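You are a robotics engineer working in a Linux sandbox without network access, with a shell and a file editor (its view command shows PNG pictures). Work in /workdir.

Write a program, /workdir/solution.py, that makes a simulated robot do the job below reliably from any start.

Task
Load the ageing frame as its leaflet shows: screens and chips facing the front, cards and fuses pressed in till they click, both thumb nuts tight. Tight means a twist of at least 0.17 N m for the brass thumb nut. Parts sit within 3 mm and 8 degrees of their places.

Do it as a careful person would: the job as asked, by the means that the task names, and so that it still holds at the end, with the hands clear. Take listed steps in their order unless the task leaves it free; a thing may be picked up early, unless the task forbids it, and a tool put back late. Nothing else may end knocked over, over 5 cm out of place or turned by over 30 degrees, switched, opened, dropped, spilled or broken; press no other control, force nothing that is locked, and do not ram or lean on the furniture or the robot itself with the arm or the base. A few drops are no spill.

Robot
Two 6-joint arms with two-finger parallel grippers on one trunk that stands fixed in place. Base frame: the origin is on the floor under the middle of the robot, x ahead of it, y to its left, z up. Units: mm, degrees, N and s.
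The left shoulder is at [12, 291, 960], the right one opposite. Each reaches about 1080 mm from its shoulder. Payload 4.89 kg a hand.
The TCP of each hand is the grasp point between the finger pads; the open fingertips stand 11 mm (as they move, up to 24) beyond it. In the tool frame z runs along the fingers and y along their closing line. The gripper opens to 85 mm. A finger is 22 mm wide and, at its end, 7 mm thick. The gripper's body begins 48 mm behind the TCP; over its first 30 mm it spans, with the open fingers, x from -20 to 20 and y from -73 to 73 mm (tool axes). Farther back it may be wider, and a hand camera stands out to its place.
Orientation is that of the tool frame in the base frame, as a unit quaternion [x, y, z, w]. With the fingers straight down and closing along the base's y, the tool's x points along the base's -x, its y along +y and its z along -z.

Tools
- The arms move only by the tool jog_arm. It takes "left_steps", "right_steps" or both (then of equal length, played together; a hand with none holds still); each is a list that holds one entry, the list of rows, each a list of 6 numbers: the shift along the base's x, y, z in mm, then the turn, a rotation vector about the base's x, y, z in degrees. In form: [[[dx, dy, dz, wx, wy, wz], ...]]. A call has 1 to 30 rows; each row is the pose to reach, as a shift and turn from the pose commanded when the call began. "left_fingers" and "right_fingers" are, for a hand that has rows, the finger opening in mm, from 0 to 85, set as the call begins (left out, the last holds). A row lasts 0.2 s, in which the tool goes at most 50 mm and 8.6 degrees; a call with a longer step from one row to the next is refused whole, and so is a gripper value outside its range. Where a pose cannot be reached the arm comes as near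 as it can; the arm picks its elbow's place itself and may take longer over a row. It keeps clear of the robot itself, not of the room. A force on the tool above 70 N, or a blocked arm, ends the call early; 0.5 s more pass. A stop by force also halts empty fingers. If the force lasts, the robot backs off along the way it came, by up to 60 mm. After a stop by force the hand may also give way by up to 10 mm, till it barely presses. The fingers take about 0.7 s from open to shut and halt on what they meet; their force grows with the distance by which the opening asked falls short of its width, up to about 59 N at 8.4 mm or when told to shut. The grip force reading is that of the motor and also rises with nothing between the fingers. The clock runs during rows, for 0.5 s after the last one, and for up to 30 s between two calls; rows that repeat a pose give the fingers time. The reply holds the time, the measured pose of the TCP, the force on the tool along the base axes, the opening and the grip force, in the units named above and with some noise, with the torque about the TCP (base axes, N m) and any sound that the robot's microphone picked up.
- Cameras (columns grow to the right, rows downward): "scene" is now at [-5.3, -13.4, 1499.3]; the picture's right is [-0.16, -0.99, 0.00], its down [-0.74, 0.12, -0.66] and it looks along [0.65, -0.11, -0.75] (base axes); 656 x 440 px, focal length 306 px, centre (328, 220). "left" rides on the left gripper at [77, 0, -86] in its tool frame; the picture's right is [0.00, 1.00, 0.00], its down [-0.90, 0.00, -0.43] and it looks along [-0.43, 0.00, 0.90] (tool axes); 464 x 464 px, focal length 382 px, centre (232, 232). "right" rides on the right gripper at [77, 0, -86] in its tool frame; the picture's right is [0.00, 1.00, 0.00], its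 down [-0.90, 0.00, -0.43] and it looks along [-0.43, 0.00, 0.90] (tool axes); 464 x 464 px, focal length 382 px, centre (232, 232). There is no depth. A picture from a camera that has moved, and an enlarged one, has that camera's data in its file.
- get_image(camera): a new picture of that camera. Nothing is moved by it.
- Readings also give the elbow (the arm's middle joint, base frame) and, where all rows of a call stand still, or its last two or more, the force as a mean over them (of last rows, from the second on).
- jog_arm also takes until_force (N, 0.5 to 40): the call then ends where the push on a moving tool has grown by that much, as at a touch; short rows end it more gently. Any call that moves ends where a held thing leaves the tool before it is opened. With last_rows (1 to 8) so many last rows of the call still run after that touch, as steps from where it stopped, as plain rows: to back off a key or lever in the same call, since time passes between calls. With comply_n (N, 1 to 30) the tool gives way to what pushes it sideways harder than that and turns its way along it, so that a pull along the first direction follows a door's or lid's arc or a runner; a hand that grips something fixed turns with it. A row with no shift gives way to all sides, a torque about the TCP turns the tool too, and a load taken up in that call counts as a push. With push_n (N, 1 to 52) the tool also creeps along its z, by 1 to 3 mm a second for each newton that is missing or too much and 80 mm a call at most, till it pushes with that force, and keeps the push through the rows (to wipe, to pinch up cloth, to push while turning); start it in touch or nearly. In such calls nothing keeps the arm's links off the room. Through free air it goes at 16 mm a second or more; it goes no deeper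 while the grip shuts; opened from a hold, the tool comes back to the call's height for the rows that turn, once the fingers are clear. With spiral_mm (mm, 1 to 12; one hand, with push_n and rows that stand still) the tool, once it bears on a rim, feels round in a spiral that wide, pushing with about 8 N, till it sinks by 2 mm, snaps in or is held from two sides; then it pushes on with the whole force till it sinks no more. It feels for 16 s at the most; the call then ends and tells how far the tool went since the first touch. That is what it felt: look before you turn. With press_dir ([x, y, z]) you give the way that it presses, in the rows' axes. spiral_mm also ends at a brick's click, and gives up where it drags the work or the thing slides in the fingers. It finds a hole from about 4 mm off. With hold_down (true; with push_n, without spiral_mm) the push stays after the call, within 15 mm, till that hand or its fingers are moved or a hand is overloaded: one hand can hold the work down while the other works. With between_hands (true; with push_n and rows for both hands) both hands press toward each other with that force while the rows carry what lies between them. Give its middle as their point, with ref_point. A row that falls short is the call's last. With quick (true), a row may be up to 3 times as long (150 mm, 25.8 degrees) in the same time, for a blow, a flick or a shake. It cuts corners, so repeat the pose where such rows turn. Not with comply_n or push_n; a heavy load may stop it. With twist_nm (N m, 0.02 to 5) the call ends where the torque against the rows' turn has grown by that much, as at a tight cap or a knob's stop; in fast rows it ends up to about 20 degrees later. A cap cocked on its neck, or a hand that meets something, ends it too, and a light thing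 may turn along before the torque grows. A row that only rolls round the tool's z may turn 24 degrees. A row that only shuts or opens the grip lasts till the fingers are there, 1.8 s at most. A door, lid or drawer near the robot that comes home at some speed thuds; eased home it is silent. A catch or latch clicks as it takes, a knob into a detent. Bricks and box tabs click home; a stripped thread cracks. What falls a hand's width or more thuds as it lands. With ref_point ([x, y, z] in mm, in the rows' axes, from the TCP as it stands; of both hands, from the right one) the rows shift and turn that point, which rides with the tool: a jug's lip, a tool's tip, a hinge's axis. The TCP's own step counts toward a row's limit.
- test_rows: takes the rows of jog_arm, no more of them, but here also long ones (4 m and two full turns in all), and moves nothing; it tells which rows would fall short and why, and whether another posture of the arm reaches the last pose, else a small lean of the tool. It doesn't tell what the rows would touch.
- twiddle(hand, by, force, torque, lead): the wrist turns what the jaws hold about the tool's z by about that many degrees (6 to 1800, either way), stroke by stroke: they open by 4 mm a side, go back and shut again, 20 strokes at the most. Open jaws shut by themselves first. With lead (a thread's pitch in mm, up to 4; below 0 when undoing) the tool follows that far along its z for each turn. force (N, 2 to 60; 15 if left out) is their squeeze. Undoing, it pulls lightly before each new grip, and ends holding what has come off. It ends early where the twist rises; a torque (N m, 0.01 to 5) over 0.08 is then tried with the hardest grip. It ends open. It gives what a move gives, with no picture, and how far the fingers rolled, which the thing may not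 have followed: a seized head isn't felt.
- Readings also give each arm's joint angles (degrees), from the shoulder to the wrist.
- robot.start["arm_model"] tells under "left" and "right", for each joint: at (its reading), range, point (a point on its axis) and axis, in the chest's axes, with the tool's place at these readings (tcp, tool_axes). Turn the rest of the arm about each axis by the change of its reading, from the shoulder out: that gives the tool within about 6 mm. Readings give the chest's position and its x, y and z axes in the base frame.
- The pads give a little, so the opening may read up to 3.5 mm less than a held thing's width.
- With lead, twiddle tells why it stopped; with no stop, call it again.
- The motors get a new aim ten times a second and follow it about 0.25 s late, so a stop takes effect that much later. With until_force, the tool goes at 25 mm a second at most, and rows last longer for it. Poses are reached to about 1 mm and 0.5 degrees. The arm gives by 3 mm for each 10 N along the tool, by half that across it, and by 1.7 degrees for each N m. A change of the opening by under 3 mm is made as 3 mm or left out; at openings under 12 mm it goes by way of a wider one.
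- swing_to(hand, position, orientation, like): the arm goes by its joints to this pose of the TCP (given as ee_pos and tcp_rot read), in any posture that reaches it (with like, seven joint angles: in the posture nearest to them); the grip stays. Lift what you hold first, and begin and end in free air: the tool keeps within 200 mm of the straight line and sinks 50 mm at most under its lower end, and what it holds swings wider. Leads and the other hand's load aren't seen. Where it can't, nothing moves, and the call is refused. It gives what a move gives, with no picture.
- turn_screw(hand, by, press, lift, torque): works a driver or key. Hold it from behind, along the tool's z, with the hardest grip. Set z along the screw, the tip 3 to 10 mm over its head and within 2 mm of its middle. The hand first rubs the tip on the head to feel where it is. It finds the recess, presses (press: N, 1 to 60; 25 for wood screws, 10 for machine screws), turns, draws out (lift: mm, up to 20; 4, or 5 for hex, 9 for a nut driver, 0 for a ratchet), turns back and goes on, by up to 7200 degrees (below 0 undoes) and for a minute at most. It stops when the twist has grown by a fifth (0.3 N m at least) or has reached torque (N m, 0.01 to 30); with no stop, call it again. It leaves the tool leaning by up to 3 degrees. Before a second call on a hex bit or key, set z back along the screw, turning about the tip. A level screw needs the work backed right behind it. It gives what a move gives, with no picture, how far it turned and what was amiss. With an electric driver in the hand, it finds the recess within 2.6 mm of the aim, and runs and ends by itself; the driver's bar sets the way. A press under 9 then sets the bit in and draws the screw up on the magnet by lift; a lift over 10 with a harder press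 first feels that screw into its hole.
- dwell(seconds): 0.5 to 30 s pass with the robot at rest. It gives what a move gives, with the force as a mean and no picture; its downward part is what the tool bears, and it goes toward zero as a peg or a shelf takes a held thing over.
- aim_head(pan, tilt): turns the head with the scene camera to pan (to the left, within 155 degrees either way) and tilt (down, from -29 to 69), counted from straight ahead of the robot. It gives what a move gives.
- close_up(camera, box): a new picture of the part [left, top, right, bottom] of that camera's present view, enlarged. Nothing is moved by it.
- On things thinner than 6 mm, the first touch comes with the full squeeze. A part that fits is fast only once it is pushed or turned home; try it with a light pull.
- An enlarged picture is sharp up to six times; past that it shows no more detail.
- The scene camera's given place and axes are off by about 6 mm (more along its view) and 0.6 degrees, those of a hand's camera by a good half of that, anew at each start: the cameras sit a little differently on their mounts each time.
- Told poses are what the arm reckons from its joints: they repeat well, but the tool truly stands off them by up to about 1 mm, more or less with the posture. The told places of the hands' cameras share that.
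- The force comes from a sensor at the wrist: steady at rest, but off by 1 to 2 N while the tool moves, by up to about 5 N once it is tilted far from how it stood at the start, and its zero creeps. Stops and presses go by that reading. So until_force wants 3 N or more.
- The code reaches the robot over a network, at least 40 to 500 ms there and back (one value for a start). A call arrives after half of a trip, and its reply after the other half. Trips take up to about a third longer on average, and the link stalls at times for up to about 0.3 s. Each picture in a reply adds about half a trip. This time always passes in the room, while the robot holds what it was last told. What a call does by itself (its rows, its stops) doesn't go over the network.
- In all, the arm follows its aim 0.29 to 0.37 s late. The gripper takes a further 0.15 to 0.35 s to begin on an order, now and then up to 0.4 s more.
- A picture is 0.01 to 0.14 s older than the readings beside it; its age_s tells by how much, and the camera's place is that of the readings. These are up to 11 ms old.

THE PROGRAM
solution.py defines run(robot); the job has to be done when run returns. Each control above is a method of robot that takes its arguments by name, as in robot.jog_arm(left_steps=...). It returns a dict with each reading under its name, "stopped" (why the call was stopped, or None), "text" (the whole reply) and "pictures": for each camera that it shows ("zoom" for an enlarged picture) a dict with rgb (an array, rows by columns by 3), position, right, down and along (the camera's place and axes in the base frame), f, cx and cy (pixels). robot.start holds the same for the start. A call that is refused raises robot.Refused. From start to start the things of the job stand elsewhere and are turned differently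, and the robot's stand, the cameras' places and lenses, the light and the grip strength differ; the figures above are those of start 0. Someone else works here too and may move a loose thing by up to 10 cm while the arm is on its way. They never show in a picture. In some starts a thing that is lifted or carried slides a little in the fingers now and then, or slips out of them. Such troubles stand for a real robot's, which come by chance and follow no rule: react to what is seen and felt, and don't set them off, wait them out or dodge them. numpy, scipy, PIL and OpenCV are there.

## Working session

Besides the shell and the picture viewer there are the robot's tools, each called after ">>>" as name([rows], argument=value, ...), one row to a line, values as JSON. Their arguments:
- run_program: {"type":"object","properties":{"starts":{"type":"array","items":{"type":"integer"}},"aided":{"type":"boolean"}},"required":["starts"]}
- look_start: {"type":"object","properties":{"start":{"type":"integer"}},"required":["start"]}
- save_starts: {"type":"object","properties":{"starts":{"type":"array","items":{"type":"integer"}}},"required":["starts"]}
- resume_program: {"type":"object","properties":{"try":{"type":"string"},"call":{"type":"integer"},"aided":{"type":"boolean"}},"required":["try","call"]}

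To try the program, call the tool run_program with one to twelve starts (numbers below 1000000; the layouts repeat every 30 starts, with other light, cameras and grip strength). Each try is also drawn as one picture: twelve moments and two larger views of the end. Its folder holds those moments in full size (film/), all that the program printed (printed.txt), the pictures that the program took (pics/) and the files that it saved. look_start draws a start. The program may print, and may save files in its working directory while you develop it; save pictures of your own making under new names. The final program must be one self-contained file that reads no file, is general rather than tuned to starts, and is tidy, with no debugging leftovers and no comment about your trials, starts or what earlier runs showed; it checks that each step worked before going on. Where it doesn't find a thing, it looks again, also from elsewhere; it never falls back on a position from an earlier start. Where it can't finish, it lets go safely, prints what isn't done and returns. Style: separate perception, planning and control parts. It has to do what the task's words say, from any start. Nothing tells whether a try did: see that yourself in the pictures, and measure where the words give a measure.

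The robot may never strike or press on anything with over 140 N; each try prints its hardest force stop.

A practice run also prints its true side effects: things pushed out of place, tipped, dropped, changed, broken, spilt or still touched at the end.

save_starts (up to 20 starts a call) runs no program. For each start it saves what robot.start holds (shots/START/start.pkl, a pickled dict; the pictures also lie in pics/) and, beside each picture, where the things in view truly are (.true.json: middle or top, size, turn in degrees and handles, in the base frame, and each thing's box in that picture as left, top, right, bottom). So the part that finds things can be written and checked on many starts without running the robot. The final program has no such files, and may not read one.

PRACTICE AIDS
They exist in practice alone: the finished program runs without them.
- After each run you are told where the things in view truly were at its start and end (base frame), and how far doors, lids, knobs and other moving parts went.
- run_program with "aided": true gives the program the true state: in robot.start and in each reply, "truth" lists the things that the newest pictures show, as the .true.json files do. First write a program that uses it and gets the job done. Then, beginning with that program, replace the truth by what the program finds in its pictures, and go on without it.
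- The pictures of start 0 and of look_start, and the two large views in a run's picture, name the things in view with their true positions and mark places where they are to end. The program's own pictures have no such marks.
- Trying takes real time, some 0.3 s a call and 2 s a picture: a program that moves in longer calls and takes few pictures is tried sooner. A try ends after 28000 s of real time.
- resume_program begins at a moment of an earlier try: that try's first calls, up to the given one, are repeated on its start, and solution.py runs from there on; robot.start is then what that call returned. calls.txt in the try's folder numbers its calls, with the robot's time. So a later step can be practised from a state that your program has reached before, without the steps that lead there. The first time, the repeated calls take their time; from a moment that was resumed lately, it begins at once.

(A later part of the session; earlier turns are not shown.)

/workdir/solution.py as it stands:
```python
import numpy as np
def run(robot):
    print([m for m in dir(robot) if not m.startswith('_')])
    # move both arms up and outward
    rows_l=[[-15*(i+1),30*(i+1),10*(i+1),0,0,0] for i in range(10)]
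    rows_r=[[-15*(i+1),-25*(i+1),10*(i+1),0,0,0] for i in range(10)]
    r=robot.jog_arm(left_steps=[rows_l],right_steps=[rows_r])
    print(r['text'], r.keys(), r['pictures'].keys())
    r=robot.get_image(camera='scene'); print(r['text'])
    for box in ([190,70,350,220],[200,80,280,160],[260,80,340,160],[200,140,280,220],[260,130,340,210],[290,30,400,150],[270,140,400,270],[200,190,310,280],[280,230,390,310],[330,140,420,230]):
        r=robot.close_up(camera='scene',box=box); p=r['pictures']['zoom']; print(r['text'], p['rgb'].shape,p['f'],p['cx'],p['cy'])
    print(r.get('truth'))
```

```bash
cd /workdir; mkdir -p tmp; cat > sheet.py <<'EOF'
import sys
from PIL import Image, ImageDraw
def sheet(files,out,cols,size=None,labels=None):
    ims=[Image.open(f).convert('RGB') if isinstance(f,str) else f for f in files]
    if size: ims=[i.resize((size,int(i.height*size/i.width)),Image.LANCZOS) for i in ims]
    w=max(i.width for i in ims);h=max(i.height for i in ims)
    rows=(len(ims)+cols-1)//cols
    S=Image.new('RGB',(w*cols,h*rows))
    for k,i in enumerate(ims):
        S.paste(i,(k%cols*w,k//cols*h))
        t=labels[k] if labels else (files[k].split('/')[-1] if isinstance(files[k],str) else str(k))
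        ImageDraw.Draw(S).text((k%cols*w+3,k//cols*h+3),t,fill=(255,0,0))
    S.save(out)
if __name__=='__main__':
    sheet(sys.argv[4:],sys.argv[1],int(sys.argv[2]),int(sys.argv[3]) or None)
EOF
python3 -c "
from sheet import *
sheet([f'shots/{i}/pics/000_scene.png' for i in range(20)],'tmp/a.png',4,480,[str(i) for i in range(20)])
import json
for i in range(22):
    t=json.load(open(f'shots/{i}/pics/000_scene.true.json'))['things']
    print(i)
    for n in sorted(set(x['name'] for x in t)):
        print('   ',n[:14],[(*[int(v) for v in x['centre']],int(x['yaw']),x['tilt']) for x in t if x['name']==n])
"
```

```text
0
    brown module c [(517, -243, 766, 160, 0), (563, 57, 766, -47, 0), (671, 185, 766, 90, 0), (643, 98, 766, -47, 0)]
    burn-in displa [(423, -120, 774, -45, 90), (447, -96, 774, -45, 90), (471, -72, 774, -45, 90), (495, -48, 774, -45, 90)]
    green driver c [(848, -323, 766, -45, 3), (872, -299, 766, -45, 3), (920, -251, 766, -45, 3)]
    purple blade f [(693, -394, 743, 154, 90), (779, -467, 743, -172, 90), (757, -383, 747, -42, 90), (800, -353, 755, -45, 0)]
    red clamp bar [(767, -87, 744, -46, 0)]
1
    brown module c [(606, 68, 766, -33, 0), (706, 232, 766, 130, 0), (649, 107, 766, -47, 0), (714, 103, 766, -47, 0)]
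    burn-in displa [(458, -85, 774, -45, 90), (482, -61, 774, -45, 90), (506, -37, 774, -45, 90), (530, -13, 774, -45, 90)]
    green driver c [(883, -288, 766, -45, 3), (907, -264, 766, -45, 3), (955, -216, 766, -45, 3)]
    purple blade f [(763, -390, 755, -45, 0), (815, -365, 745, -118, 68), (811, -342, 755, -45, 0), (835, -318, 755, -45, 0)]
    red clamp bar [(811, -60, 744, -46, 0)]
2
    brown module c [(591, 9, 766, -37, 0), (635, 43, 766, -45, 0), (713, 80, 766, 141, 0), (747, 198, 766, 179, 0)]
    burn-in displa [(493, -120, 774, -45, 90), (518, -96, 774, -45, 90), (542, -72, 774, -45, 90), (566, -48, 774, -45, 90)]
    green driver c [(918, -323, 766, -45, 3), (942, -299, 766, -45, 3), (991, -251, 766, -45, 3)]
    purple blade f [(803, -448, 745, 166, 82), (822, -401, 755, -45, 0), (846, -377, 755, -45, 0), (870, -353, 755, -45, 0)]
    red clamp bar [(860, -97, 744, -41, 0)]
3
    brown module c [(531, 3, 766, 135, 0), (576, 42, 766, 138, 0), (395, -37, 766, 36, 0), (610, 126, 766, -58, 0)]
    burn-in displa [(423, -120, 774, -45, 90), (447, -96, 774, -45, 90), (471, -72, 774, -45, 90), (495, -48, 774, -45, 90)]
    green driver c [(848, -323, 766, -45, 3), (872, -299, 766, -45, 3), (920, -251, 766, -45, 3)]
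    purple blade f [(728, -425, 755, -45, 0), (784, -460, 743, 64, 90), (781, -402, 745, 169, 82), (800, -353, 755, -45, 0)]
    red clamp bar [(773, -39, 744, 139, 0)]
4
    brown module c [(370, 8, 766, -133, 0), (509, 42, 766, -29, 0), (632, -46, 766, -47, 0), (562, 156, 766, -2, 0)]
    burn-in displa [(352, -120, 774, -45, 90), (376, -96, 774, -45, 90), (400, -72, 774, -45, 90), (424, -48, 774, -45, 90)]
    green driver c [(777, -323, 766, -45, 3), (801, -299, 766, -45, 3), (849, -251, 766, -45, 3)]
    purple blade f [(634, -437, 744, 125, 66), (681, -401, 755, -45, 0), (705, -377, 755, -45, 0), (729, -353, 755, -45, 0)]
    red clamp bar [(739, -75, 744, -45, 0)]
5
    brown module c [(464, -59, 766, -40, 0), (512, -41, 766, -46, 0), (532, 20, 766, -39, 0), (589, 131, 766, -142, 0)]
    burn-in displa [(352, -191, 774, -45, 90), (376, -167, 774, -45, 90), (400, -143, 774, -45, 90), (424, -119, 774, -45, 90)]
    green driver c [(777, -394, 766, -45, 3), (801, -370, 766, -45, 3), (849, -322, 766, -45, 3)]
    purple blade f [(657, -496, 755, -45, 0), (681, -561, 743, -166, 90), (705, -448, 755, -45, 0), (729, -424, 755, -45, 0)]
    red clamp bar [(752, -144, 744, -39, 0)]
6
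    brown module c [(518, 24, 766, -45, 0), (520, 86, 766, -49, 0), (570, 113, 766, -51, 0), (645, 258, 766, -146, 0)]
    burn-in displa [(387, -85, 774, -45, 90), (411, -61, 774, -45, 90), (435, -37, 774, -45, 90), (460, -13, 774, -45, 90)]
    green driver c [(812, -288, 766, -45, 3), (836, -264, 766, -45, 3), (884, -216, 766, -45, 3)]
    purple blade f [(729, -428, 743, 77, 90), (716, -366, 755, -45, 0), (740, -342, 755, -45, 0), (764, -318, 755, -45, 0)]
    red clamp bar [(736, -41, 744, -42, 0)]
7
    brown module c [(490, 26, 766, -44, 0), (513, 70, 766, -44, 0), (557, 116, 766, -60, 0), (621, 196, 766, 19, 0)]
    burn-in displa [(387, -85, 774, -45, 90), (411, -61, 774, -45, 90), (435, -37, 774, -45, 90), (460, -13, 774, -45, 90)]
    green driver c [(812, -288, 766, -45, 3), (836, -264, 766, -45, 3), (884, -216, 766, -45, 3)]
    purple blade f [(738, -421, 743, 74, 90), (617, -379, 743, 92, 90), (740, -342, 755, -45, 0), (764, -318, 755, -45, 0)]
    red clamp bar [(758, -19, 744, -41, 0)]
8
    brown module c [(572, 109, 766, -36, 0), (592, 165, 766, -51, 0), (643, 199, 766, -50, 0), (732, 299, 766, 102, 0)]
    burn-in displa [(458, -14, 774, -45, 90), (482, 10, 774, -45, 90), (506, 34, 774, -45, 90), (530, 58, 774, -45, 90)]
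    green driver c [(883, -217, 766, -45, 3), (907, -193, 766, -45, 3), (955, -145, 766, -45, 3)]
    purple blade f [(763, -319, 755, -45, 0), (851, -337, 743, 168, 90), (811, -271, 755, -45, 0), (835, -247, 755, -45, 0)]
    red clamp bar [(810, 15, 744, -42, 0)]
9
    brown module c [(618, -27, 766, -27, 0), (644, 48, 766, -45, 0), (662, 90, 766, 135, 0), (773, 75, 766, -42, 0)]
    burn-in displa [(493, -120, 774, -45, 90), (518, -96, 774, -45, 90), (542, -72, 774, -45, 90), (566, -48, 774, -45, 90)]
    green driver c [(918, -323, 766, -45, 3), (943, -299, 766, -45, 3), (991, -251, 766, -45, 3)]
    purple blade f [(798, -425, 755, -45, 0), (822, -401, 755, -45, 0), (846, -377, 755, -45, 0), (870, -353, 755, -45, 0)]
    red clamp bar [(837, -54, 744, -42, 0)]
10
    brown module c [(506, 92, 766, -146, 0), (770, -33, 766, -37, 0), (647, 94, 766, -41, 0), (673, 151, 766, -36, 0)]
    burn-in displa [(458, -85, 774, -45, 90), (482, -61, 774, -45, 90), (506, -37, 774, -45, 90), (530, -13, 774, -45, 90)]
    green driver c [(883, -288, 766, -45, 3), (907, -264, 766, -45, 3), (955, -216, 766, -45, 3)]
    purple blade f [(729, -367, 743, 53, 90), (762, -368, 746, -138, 114), (811, -342, 755, -45, 0), (835, -318, 755, -45, 0)]
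    red clamp bar [(841, -30, 744, -42, 0)]
11
    brown module c [(523, -51, 766, -40, 0), (560, -26, 766, -47, 0), (601, -6, 766, -42, 0), (611, 68, 766, -25, 0)]
    burn-in displa [(423, -191, 774, -45, 90), (447, -167, 774, -45, 90), (471, -143, 774, -45, 90), (495, -119, 774, -45, 90)]
    green driver c [(848, -394, 766, -45, 3), (872, -370, 766, -45, 3), (920, -322, 766, -45, 3)]
    purple blade f [(708, -508, 746, -152, 85), (752, -472, 755, -45, 0), (752, -443, 745, 115, 85), (800, -424, 755, -45, 0)]
    red clamp bar [(785, -148, 744, 124, 0)]
12
    brown module c [(532, 13, 766, -49, 0), (556, 52, 766, -49, 0), (622, 63, 766, -41, 0), (693, 197, 766, 32, 0)]
    burn-in displa [(423, -120, 774, -45, 90), (447, -96, 774, -45, 90), (471, -72, 774, -45, 90), (495, -48, 774, -45, 90)]
    green driver c [(848, -323, 766, -45, 3), (872, -299, 766, -45, 3), (920, -251, 766, -45, 3)]
    purple blade f [(728, -425, 755, -45, 0), (752, -401, 755, -45, 0), (776, -377, 755, -45, 0), (800, -353, 755, -45, 0)]
    red clamp bar [(783, -86, 744, -53, 0)]
13
    brown module c [(547, 47, 766, -37, 0), (617, 111, 766, -76, 0), (801, 250, 766, -131, 0), (704, 242, 766, 58, 0)]
    burn-in displa [(458, -85, 774, -45, 90), (482, -61, 774, -45, 90), (506, -37, 774, -45, 90), (530, -13, 774, -45, 90)]
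    green driver c [(883, -288, 766, -45, 3), (907, -264, 766, -45, 3), (955, -216, 766, -45, 3)]
    purple blade f [(767, -370, 747, 133, 90), (787, -366, 755, -45, 0), (811, -342, 755, -45, 0), (835, -318, 755, -45, 0)]
    red clamp bar [(825, -72, 744, -50, 0)]
14
    brown module c [(520, 83, 766, -51, 0), (570, 103, 766, -53, 0), (618, 155, 766, -44, 0), (647, 193, 766, 145, 0)]
    burn-in displa [(423, -50, 774, -45, 90), (447, -25, 774, -45, 90), (471, -1, 774, -45, 90), (495, 23, 774, -45, 90)]
    green driver c [(848, -253, 766, -45, 3), (872, -229, 766, -45, 3), (920, -181, 766, -45, 3)]
    purple blade f [(728, -354, 755, -45, 0), (752, -330, 755, -45, 0), (776, -306, 755, -45, 0), (800, -282, 755, -45, 0)]
    red clamp bar [(791, 2, 744, -48, 0)]
15
    brown module c [(512, 31, 766, -44, 0), (530, 75, 766, -46, 0), (559, 135, 766, -42, 0), (653, 257, 766, 77, 0)]
    burn-in displa [(387, -85, 774, -45, 90), (411, -61, 774, -45, 90), (435, -37, 774, -45, 90), (460, -13, 774, -45, 90)]
    green driver c [(812, -288, 766, -45, 3), (836, -264, 766, -45, 3), (884, -216, 766, -45, 3)]
    purple blade f [(692, -390, 755, -45, 0), (716, -366, 755, -45, 0), (732, -321, 745, -98, 100), (764, -318, 755, -45, 0)]
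    red clamp bar [(792, -45, 744, -48, 0)]
16
    brown module c [(557, 107, 766, -40, 0), (589, 143, 766, -52, 0), (618, 214, 766, 133, 0), (675, 240, 766, -46, 0)]
    burn-in displa [(458, -14, 774, -45, 90), (482, 10, 774, -45, 90), (506, 34, 774, -45, 90), (530, 58, 774, -45, 90)]
    green driver c [(883, -217, 766, -45, 3), (907, -193, 766, -45, 3), (955, -145, 766, -45, 3)]
    purple blade f [(763, -319, 755, -45, 0), (711, -289, 743, -136, 90), (811, -271, 755, -45, 0), (835, -247, 755, -45, 0)]
    red clamp bar [(838, 41, 744, -44, 0)]
17
    brown module c [(554, 66, 766, -46, 0), (565, 129, 766, -44, 0), (636, 131, 766, -60, 0), (714, 300, 766, 42, 0)]
    burn-in displa [(423, -50, 774, -45, 90), (447, -25, 774, -45, 90), (471, -1, 774, -45, 90), (495, 23, 774, -45, 90)]
    green driver c [(848, -253, 766, -45, 3), (872, -229, 766, -45, 3), (920, -181, 766, -45, 3)]
    purple blade f [(728, -354, 755, -45, 0), (752, -330, 755, -45, 0), (776, -306, 755, -45, 0), (800, -282, 755, -45, 0)]
    red clamp bar [(797, -24, 744, -44, 0)]
18
    brown module c [(555, -22, 766, -36, 0), (601, 4, 766, -46, 0), (636, 38, 766, -36, 0), (679, 146, 766, -161, 0)]
    burn-in displa [(458, -156, 774, -45, 90), (482, -132, 774, -45, 90), (506, -108, 774, -45, 90), (530, -83, 774, -45, 90)]
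    green driver c [(883, -359, 766, -45, 3), (907, -335, 766, -45, 3), (955, -287, 766, -45, 3)]
    purple blade f [(763, -460, 755, -45, 0), (787, -436, 755, -45, 0), (811, -412, 755, -45, 0), (835, -388, 755, -45, 0)]
    red clamp bar [(818, -97, 744, 133, 0)]
19
    brown module c [(566, 110, 766, -43, 0), (602, 134, 766, -49, 0), (635, 202, 766, -33, 0), (771, 133, 766, 132, 0)]
    burn-in displa [(458, -14, 774, -45, 90), (482, 10, 774, -45, 90), (506, 34, 774, -45, 90), (530, 58, 774, -45, 90)]
    green driver c [(883, -217, 766, -45, 3), (907, -193, 766, -45, 3), (955, -145, 766, -45, 3)]
    purple blade f [(763, -319, 755, -45, 0), (746, -340, 745, -106, 95), (771, -275, 743, 42, 90), (835, -247, 755, -45, 0)]
    red clamp bar [(831, 9, 744, -47, 0)]
20
    brown module c [(496, 29, 766, -51, 0), (523, 79, 766, -44, 0), (572, 91, 766, -43, 0), (630, 238, 766, -129, 0)]
    burn-in displa [(387, -85, 774, -45, 90), (411, -61, 774, -45, 90), (435, -37, 774, -45, 90), (460, -13, 774, -45, 90)]
    green driver c [(812, -288, 766, -45, 3), (836, -264, 766, -45, 3), (884, -216, 766, -45, 3)]
    purple blade f [(692, -390, 755, -45, 0), (718, -443, 743, 58, 90), (740, -342, 755, -45, 0), (764, -318, 755, -45, 0)]
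    red clamp bar [(755, -44, 744, -32, 0)]
21
    brown module c [(638, 51, 766, -47, 0), (679, 82, 766, -46, 0), (720, 107, 766, -42, 0), (742, 146, 766, -47, 0)]
    burn-in displa [(529, -85, 774, -45, 90), (553, -61, 774, -45, 90), (577, -37, 774, -45, 90), (601, -13, 774, -45, 90)]
    green driver c [(954, -288, 766, -45, 3), (978, -264, 766, -45, 3), (1026, -216, 766, -45, 3)]
    purple blade f [(834, -390, 755, -45, 0), (858, -366, 755, -45, 0), (882, -342, 755, -45, 0), (906, -318, 755, -45, 0)]
    red clamp bar [(896, -61, 744, -48, 0)]
```

View /workdir/tmp/a.png

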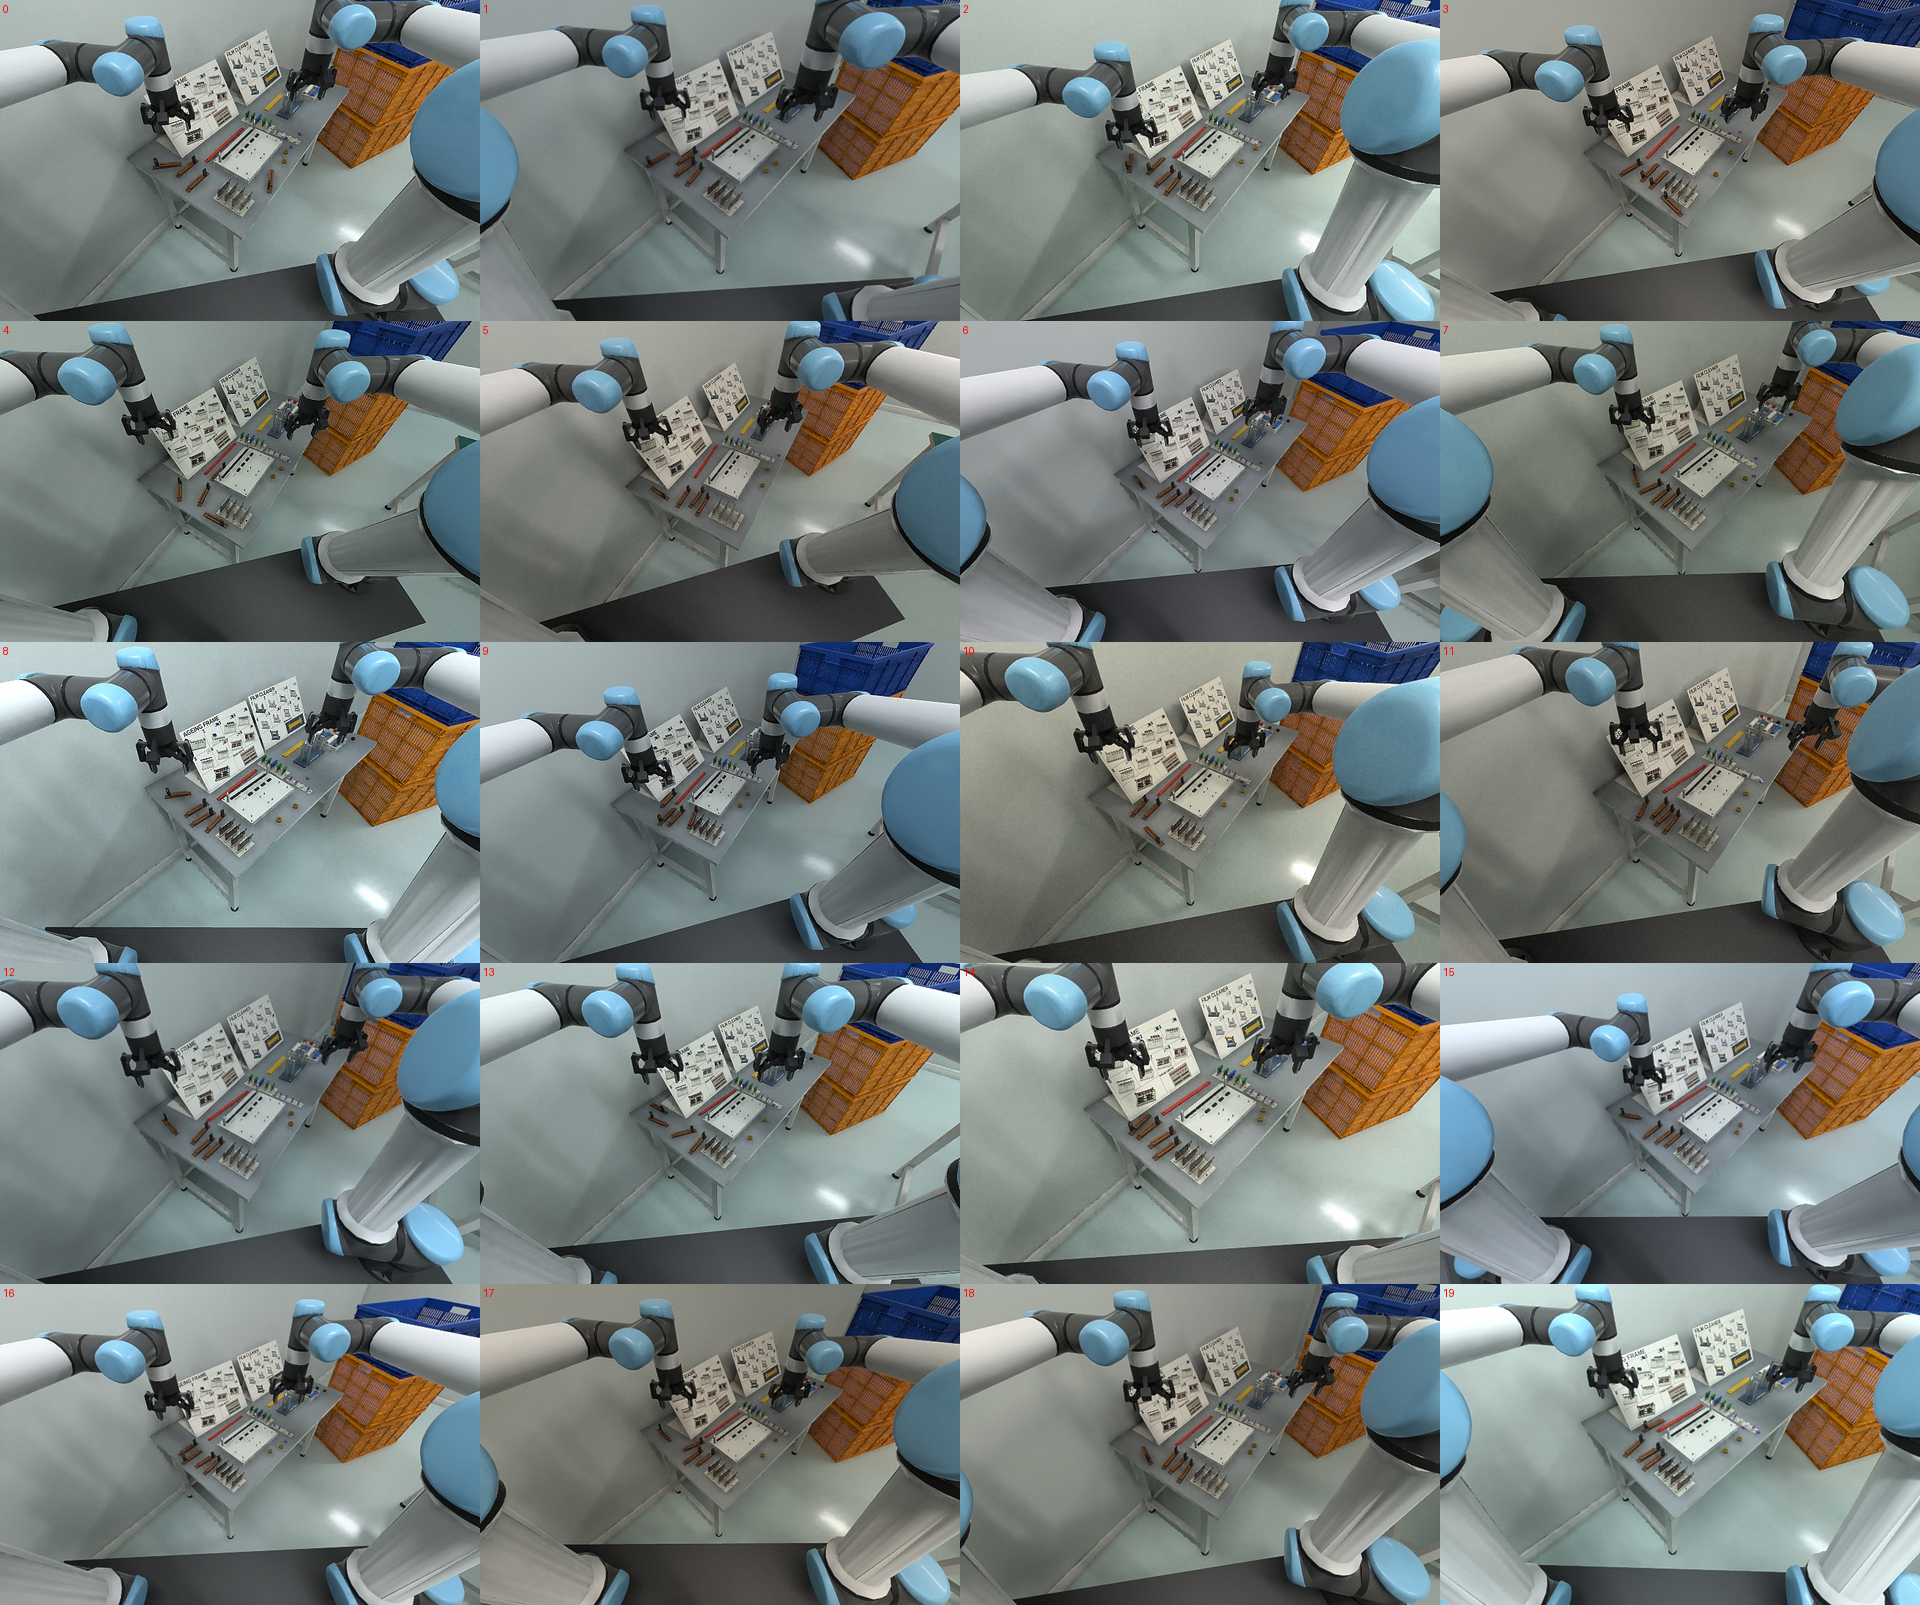

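```bash
cd /workdir; cat > lib0.py <<'EOF'
import numpy as np, pickle
from scipy.spatial.transform import Rotation as Rot
R0=np.diag([-1.,1,-1])
def Rz(a): return Rot.from_euler('z',a,degrees=True).as_matrix()
def down(yaw,pitch=0,roll=0):
    return Rz(yaw)@R0@Rot.from_euler('y',pitch,degrees=True).as_matrix()@Rot.from_euler('x',roll,degrees=True).as_matrix()
CAM=np.array([77.,0,-86]); ALONG=np.array([-.43,0,.9]); ALONG/=np.linalg.norm(ALONG)
class B:
    def __init__(s,robot): s.robot=robot; s.r=robot.start
    def pose(s,h): return np.array(s.r[h+'_ee_pos'],float), Rot.from_quat(s.r[h+'_tcp_rot']).as_matrix()
    def move(s,h,p,R=None,step=45,fingers=None,hold=0,**kw):
        p0,Ra=s.pose(h)
        if R is None: R=Ra
        d=np.array(p)-p0; w=np.degrees(Rot.from_matrix(R@Ra.T).as_rotvec())
        n=int(max(1,np.ceil(np.linalg.norm(d)/step),np.ceil(np.linalg.norm(w)/8.3)))
        rows=[list(np.r_[d,w]*(i+1)/n) for i in range(n)]
        rows+=[rows[-1]]*hold
        a={h+'_steps':[rows[:30]]}
        if fingers is not None: a[h+'_fingers']=fingers
        s.r=s.robot.jog_arm(**a,**kw)
        if len(rows)>30 and not s.r['stopped']: return s.move(h,p,R,step,fingers,hold,**kw)
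        return s.r
    def look(s,h,target,dist,R):
        c=np.array(target)-R@ALONG*dist
        return s.move(h,c-R@CAM,R,hold=1)
    def zoom(s,h,z,c=(232,232)):
        k=232/z
        return s.robot.close_up(camera=h,box=[c[0]-k,c[1]-k,c[0]+k,c[1]+k])['pictures']['zoom']
U=np.array([1,-1,0])/2**.5; V=np.array([1,1,0])/2**.5; Z=np.array([0,0,1.])
EOF
python3 - <<'EOF'
import json,numpy as np
c=json.load(open('runs/003_start0/pics/003_zoom.json'))
def ray(c,u,v): return np.array(c['along'])+np.array(c['right'])*(u-c['cx'])/c['f']+np.array(c['down'])*(v-c['cy'])/c['f']
def hit(c,u,v,z): r=ray(c,u,v); p=np.array(c['position']); return p+r*(z-p[2])/r[2]
for uv in [(265,430),(495,254),(160,358)]: print(hit(c,*uv,740))
c=json.load(open('runs/003_start0/pics/009_zoom.json'))
for uv in [(180,270),(345,363),(500,178),(352,110)]: print(hit(c,*uv,760))
EOF
```

```text
[707.61825344 135.94222475 740.        ]
[ 984.20206349 -173.66659793  740.        ]
[848.16128738 262.85969709 740.        ]
[652.59388494  -3.25962834 760.        ]
[ 520.21432343 -136.99263628  760.        ]
[ 724.25761753 -338.57225261  760.        ]
[ 854.61731911 -209.31931604  760.        ]
```

```bash
cd /workdir; cat lib0.py > solution.py; cat >> solution.py <<'EOF'
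def run(robot):
    b=B(robot)
    b.move('right',[450,-550,1150])
    b.move('left',[550,0,1100],down(45))
    r=b.look('left',[885,20,870],480,down(45,-35))
    print(r['text'])
    robot.get_image(camera='left')
    for j in range(3):
        for i in range(3):
            b.zoom('left',3.4,(232+(i-1)*120,232+(j-1)*85))
EOF
```

```text
(no output)
```

>>> run_program(starts=[0])

```text
start 0: the program ran to its end; ended at 9 s after 13 calls; force stops 0; side effects: none; picture: runs/005_start0/film.png
truly, at the start (base frame, mm): brown module cradle middle [517.0, -243.0, 766.0], turned 160.0 degrees; burn-in display middle [423.0, -120.0, 774.0], turned -45.0 degrees; brown module cradle middle [563.0, 57.0, 766.0], turned -47.0 degrees; burn-in display middle [447.0, -96.0, 774.0], turned -45.0 degrees; brown module cradle middle [671.0, 185.0, 766.0], turned 90.0 degrees; burn-in display middle [471.0, -72.0, 774.0], turned -45.0 degrees; brown module cradle middle [643.0, 98.0, 766.0], turned -47.0 degrees; burn-in display middle [495.0, -48.0, 774.0], turned -45.0 degrees; red clamp bar middle [767.0, -87.0, 744.0], turned -46.0 degrees; purple blade fuse middle [693.0, -394.0, 743.0], turned 154.0 degrees; green driver card middle [848.0, -323.0, 766.0], turned -45.0 degrees; purple blade fuse middle [779.0, -467.0, 743.0], turned -172.0 degrees; green driver card middle [872.0, -299.0, 766.0], turned -45.0 degrees; purple blade fuse middle [757.0, -383.0, 747.0], turned -42.0 degrees; green driver card middle [920.0, -251.0, 766.0], turned -45.0 degrees; purple blade fuse middle [800.0, -353.0, 755.0], turned -45.0 degrees
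truly, at the end (base frame, mm): brown module cradle middle [517.0, -243.0, 766.0], turned 160.0 degrees; burn-in display middle [423.0, -120.0, 774.0], turned -45.0 degrees; brown module cradle middle [563.0, 57.0, 766.0], turned -47.0 degrees; burn-in display middle [447.0, -96.0, 774.0], turned -45.0 degrees; brown module cradle middle [671.0, 185.0, 766.0], turned 90.0 degrees; burn-in display middle [471.0, -72.0, 774.0], turned -45.0 degrees; brown module cradle middle [643.0, 98.0, 766.0], turned -47.0 degrees; burn-in display middle [495.0, -48.0, 774.0], turned -45.0 degrees; red clamp bar middle [767.0, -87.0, 744.0], turned -46.0 degrees; purple blade fuse middle [693.0, -394.0, 743.0], turned 154.0 degrees; green driver card middle [848.0, -323.0, 766.0], turned -45.0 degrees; purple blade fuse middle [779.0, -467.0, 743.0], turned -172.0 degrees; green driver card middle [872.0, -299.0, 766.0], turned -45.0 degrees; purple blade fuse middle [757.0, -383.0, 747.0], turned -42.0 degrees; green driver card middle [920.0, -251.0, 766.0], turned -45.0 degrees; purple blade fuse middle [800.0, -353.0, 755.0], turned -45.0 degrees
time_s: 6.5
left_ee_pos: [660.7, -182.7, 1080.1]
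left_tcp_rot: [-0.368, 0.886, 0.106, 0.261]
left_ft_force: [1.5, -0.7, -1.2]
left_moment: [0.11, 0.1, 0.1]
left_grip_width: 85.3
left_gripper_force: 0.0
left_joint angles: [44.9, 65.0, 0.0, 3.5, 68.8, 122.7, 89.9]
left_elbow: [327.9, 143.0, 1139.9]
left hand out of reach, approached as far as the arm can: row 6 (row 6: joint 3 at its end (1 is at the shoulder); short by 15.0 mm and 2.0 degrees)
right_ee_pos: [450.2, -549.7, 1149.8]
right_tcp_rot: [0.002, 1.0, 0.001, 0.0]
right_ft_force: [-0.3, 0.2, -0.5]
right_moment: [-0.03, -0.05, 0.0]
right_grip_width: 85.3
right_gripper_force: 0.0
right_joint angles: [-37.5, -14.0, 0.0, 101.1, 87.1, 89.9, -37.3]
right_elbow: [-16.8, -352.0, 1371.8]
left joints allow a turn about the tool's z of: [260.0, -80.0]
chest position: [-0.1, 0.0, 960.1]
chest axes: [[1.0, 0.0, 0.0], [0.0, 1.0, 0.0], [0.0, 0.0, 1.0]]
head pan, tilt: [-9.4, 48.8]
```

```bash
cd /workdir; ls runs/005_start0/pics | grep png; python3 sheet.py tmp/a.png 3 0 runs/005_start0/pics/0*zoom.png
```

```text
000_left.png
000_right.png
000_scene.png
005_left.png
006_zoom.png
007_zoom.png
008_zoom.png
009_zoom.png
010_zoom.png
011_zoom.png
012_zoom.png
013_zoom.png
014_zoom.png
```

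View /workdir/tmp/a.png

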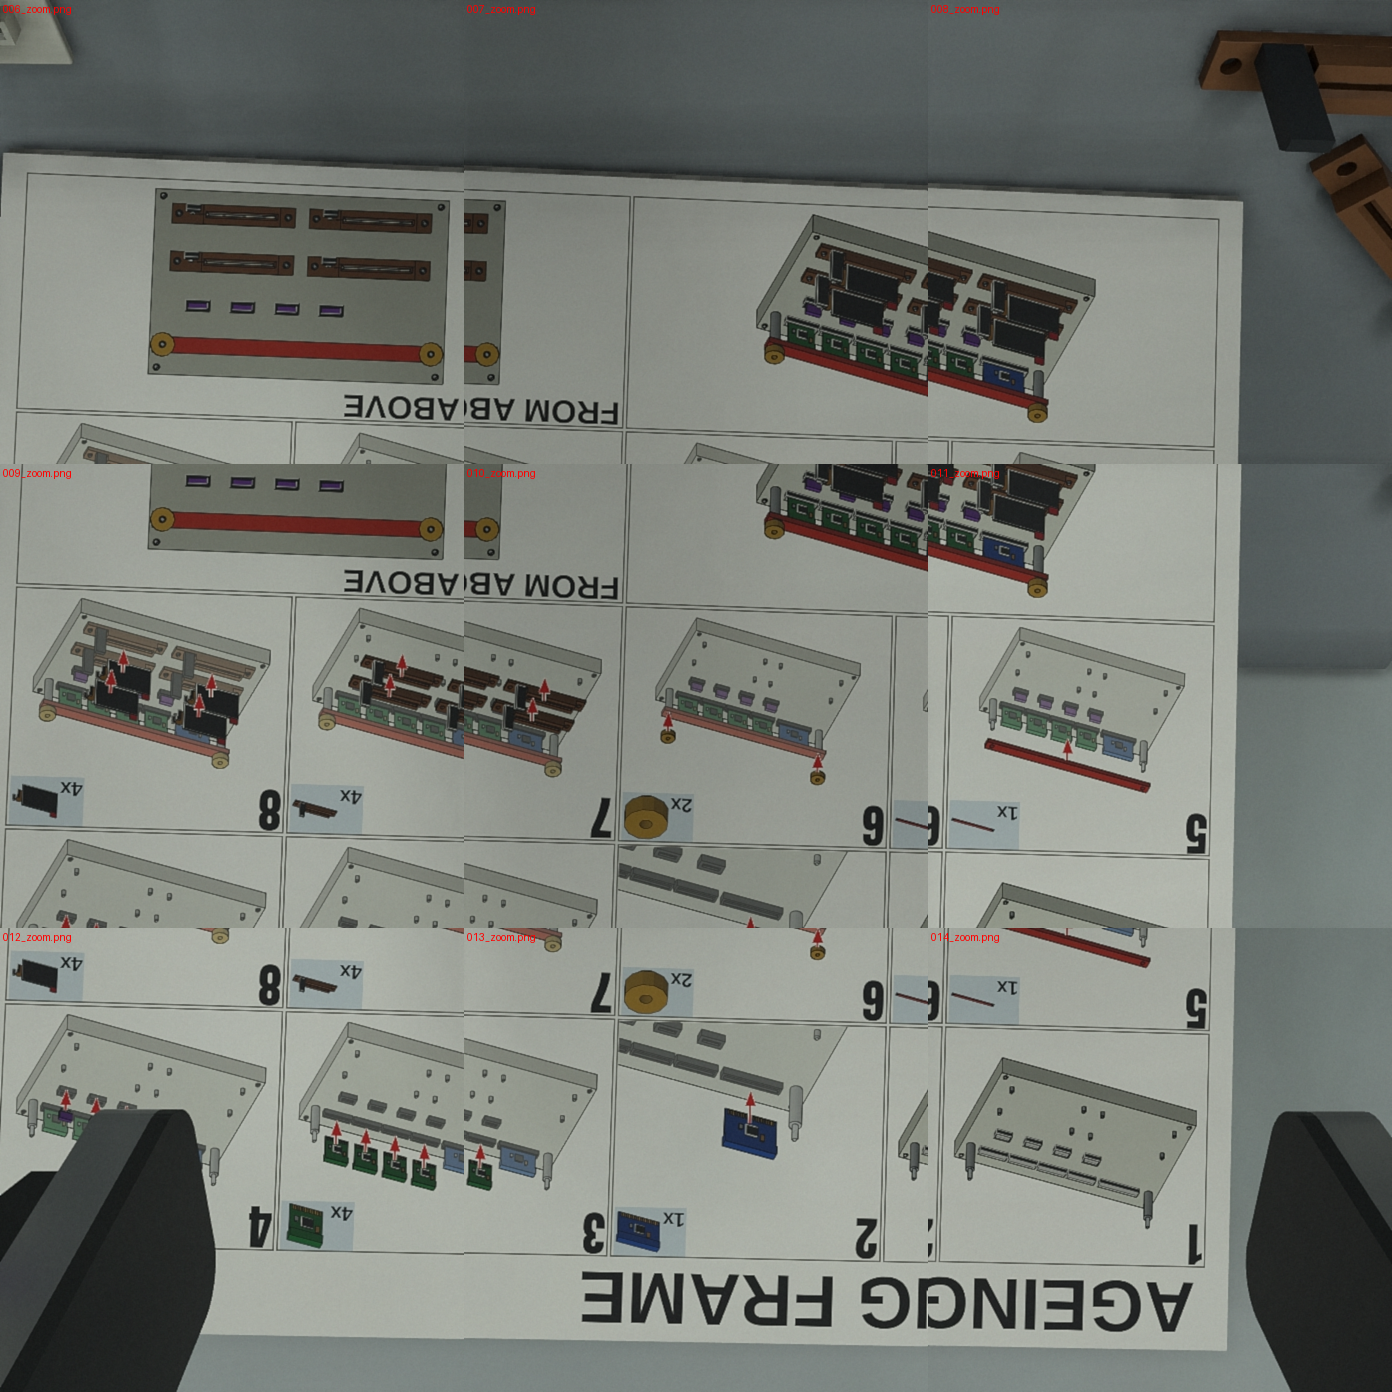

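```bash
cd /workdir; cat lib0.py > solution.py; cat >> solution.py <<'EOF'
def run(robot):
    b=B(robot)
    def L(h,t,d,R,z=1):
        r=b.look(h,t,d,R)
        if 'out of reach' in r['text']: print(h,t,'short')
        if z==1: robot.get_image(camera=h)
        else: b.zoom(h,z)
    b.move('right',[450,-550,1150])
    b.move('left',[550,0,1100],down(45))
    L('left',[459,-84,780],300,down(45,-15),2)
    L('left',[459,-84,780],300,down(45,20),2)
    L('left',[459,-84,780],300,down(-45,-10),2)
    L('left',[563,57,760],280,down(45,0),2)
    L('left',[563,57,760],280,down(-45,0),2)
    b.move('left',[450,350,1150],down(0))
    b.move('right',[600,-300,1100],down(45))
    L('right',[690,-172,760],420,down(45,15),1.3)
    L('right',[896,-275,770],280,down(45,-20),2)
    L('right',[896,-275,770],280,down(-45,-10),2)
    L('right',[764,-390,750],240,down(45,0),2)
    L('right',[764,-390,750],240,down(-45,0),2)
    L('right',[640,-340,750],240,down(45,-10),2)
    L('right',[820,-230,790],240,down(45,-20),2)
EOF
```

```text
(no output)
```

>>> run_program(starts=[0], aided=true)

```text
start 0: the program ran to its end; ended at 46 s after 28 calls; force stops 0; side effects: none; picture: runs/006_start0/film.png
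truly, at the start (base frame, mm): brown module cradle middle [517.0, -243.0, 766.0], turned 160.0 degrees; burn-in display middle [423.0, -120.0, 774.0], turned -45.0 degrees; brown module cradle middle [563.0, 57.0, 766.0], turned -47.0 degrees; burn-in display middle [447.0, -96.0, 774.0], turned -45.0 degrees; brown module cradle middle [671.0, 185.0, 766.0], turned 90.0 degrees; burn-in display middle [471.0, -72.0, 774.0], turned -45.0 degrees; brown module cradle middle [643.0, 98.0, 766.0], turned -47.0 degrees; burn-in display middle [495.0, -48.0, 774.0], turned -45.0 degrees; red clamp bar middle [767.0, -87.0, 744.0], turned -46.0 degrees; purple blade fuse middle [693.0, -394.0, 743.0], turned 154.0 degrees; green driver card middle [848.0, -323.0, 766.0], turned -45.0 degrees; purple blade fuse middle [779.0, -467.0, 743.0], turned -172.0 degrees; green driver card middle [872.0, -299.0, 766.0], turned -45.0 degrees; purple blade fuse middle [757.0, -383.0, 747.0], turned -42.0 degrees; green driver card middle [920.0, -251.0, 766.0], turned -45.0 degrees; purple blade fuse middle [800.0, -353.0, 755.0], turned -45.0 degrees
truly, at the end (base frame, mm): brown module cradle middle [517.0, -243.0, 766.0], turned 160.0 degrees; burn-in display middle [423.0, -120.0, 774.0], turned -45.0 degrees; brown module cradle middle [563.0, 57.0, 766.0], turned -47.0 degrees; burn-in display middle [447.0, -96.0, 774.0], turned -45.0 degrees; brown module cradle middle [671.0, 185.0, 766.0], turned 90.0 degrees; burn-in display middle [471.0, -72.0, 774.0], turned -45.0 degrees; brown module cradle middle [643.0, 98.0, 766.0], turned -47.0 degrees; burn-in display middle [495.0, -48.0, 774.0], turned -45.0 degrees; red clamp bar middle [767.0, -87.0, 744.0], turned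 -46.0 degrees; green driver card middle [848.0, -323.0, 766.0], turned -45.0 degrees; green driver card middle [872.0, -299.0, 766.0], turned -45.0 degrees; green driver card middle [920.0, -251.0, 766.0], turned -45.0 degrees; purple blade fuse middle [800.0, -353.0, 755.0], turned -45.0 degrees; green driver card middle [944.0, -227.0, 766.0], turned -45.0 degrees; blue pattern card middle [896.0, -275.0, 766.0], turned -45.0 degrees; brass thumb nut middle [607.0, -329.0, 747.0], turned -52.0 degrees
```

```bash
cd /workdir; cat > rsheet.py <<'EOF'
import sys,glob
from PIL import Image
from sheet import sheet
# usage: out cols size files...   (turned by 180 degrees)
fs=sys.argv[4:]
sheet([Image.open(f).convert('RGB').rotate(180) for f in fs],sys.argv[1],int(sys.argv[2]),int(sys.argv[3]) or None,[f.split('/')[-1] for f in fs])
EOF
python3 rsheet.py tmp/a.png 4 0 runs/006_start0/pics/0*zoom.png
```

```text
(no output)
```

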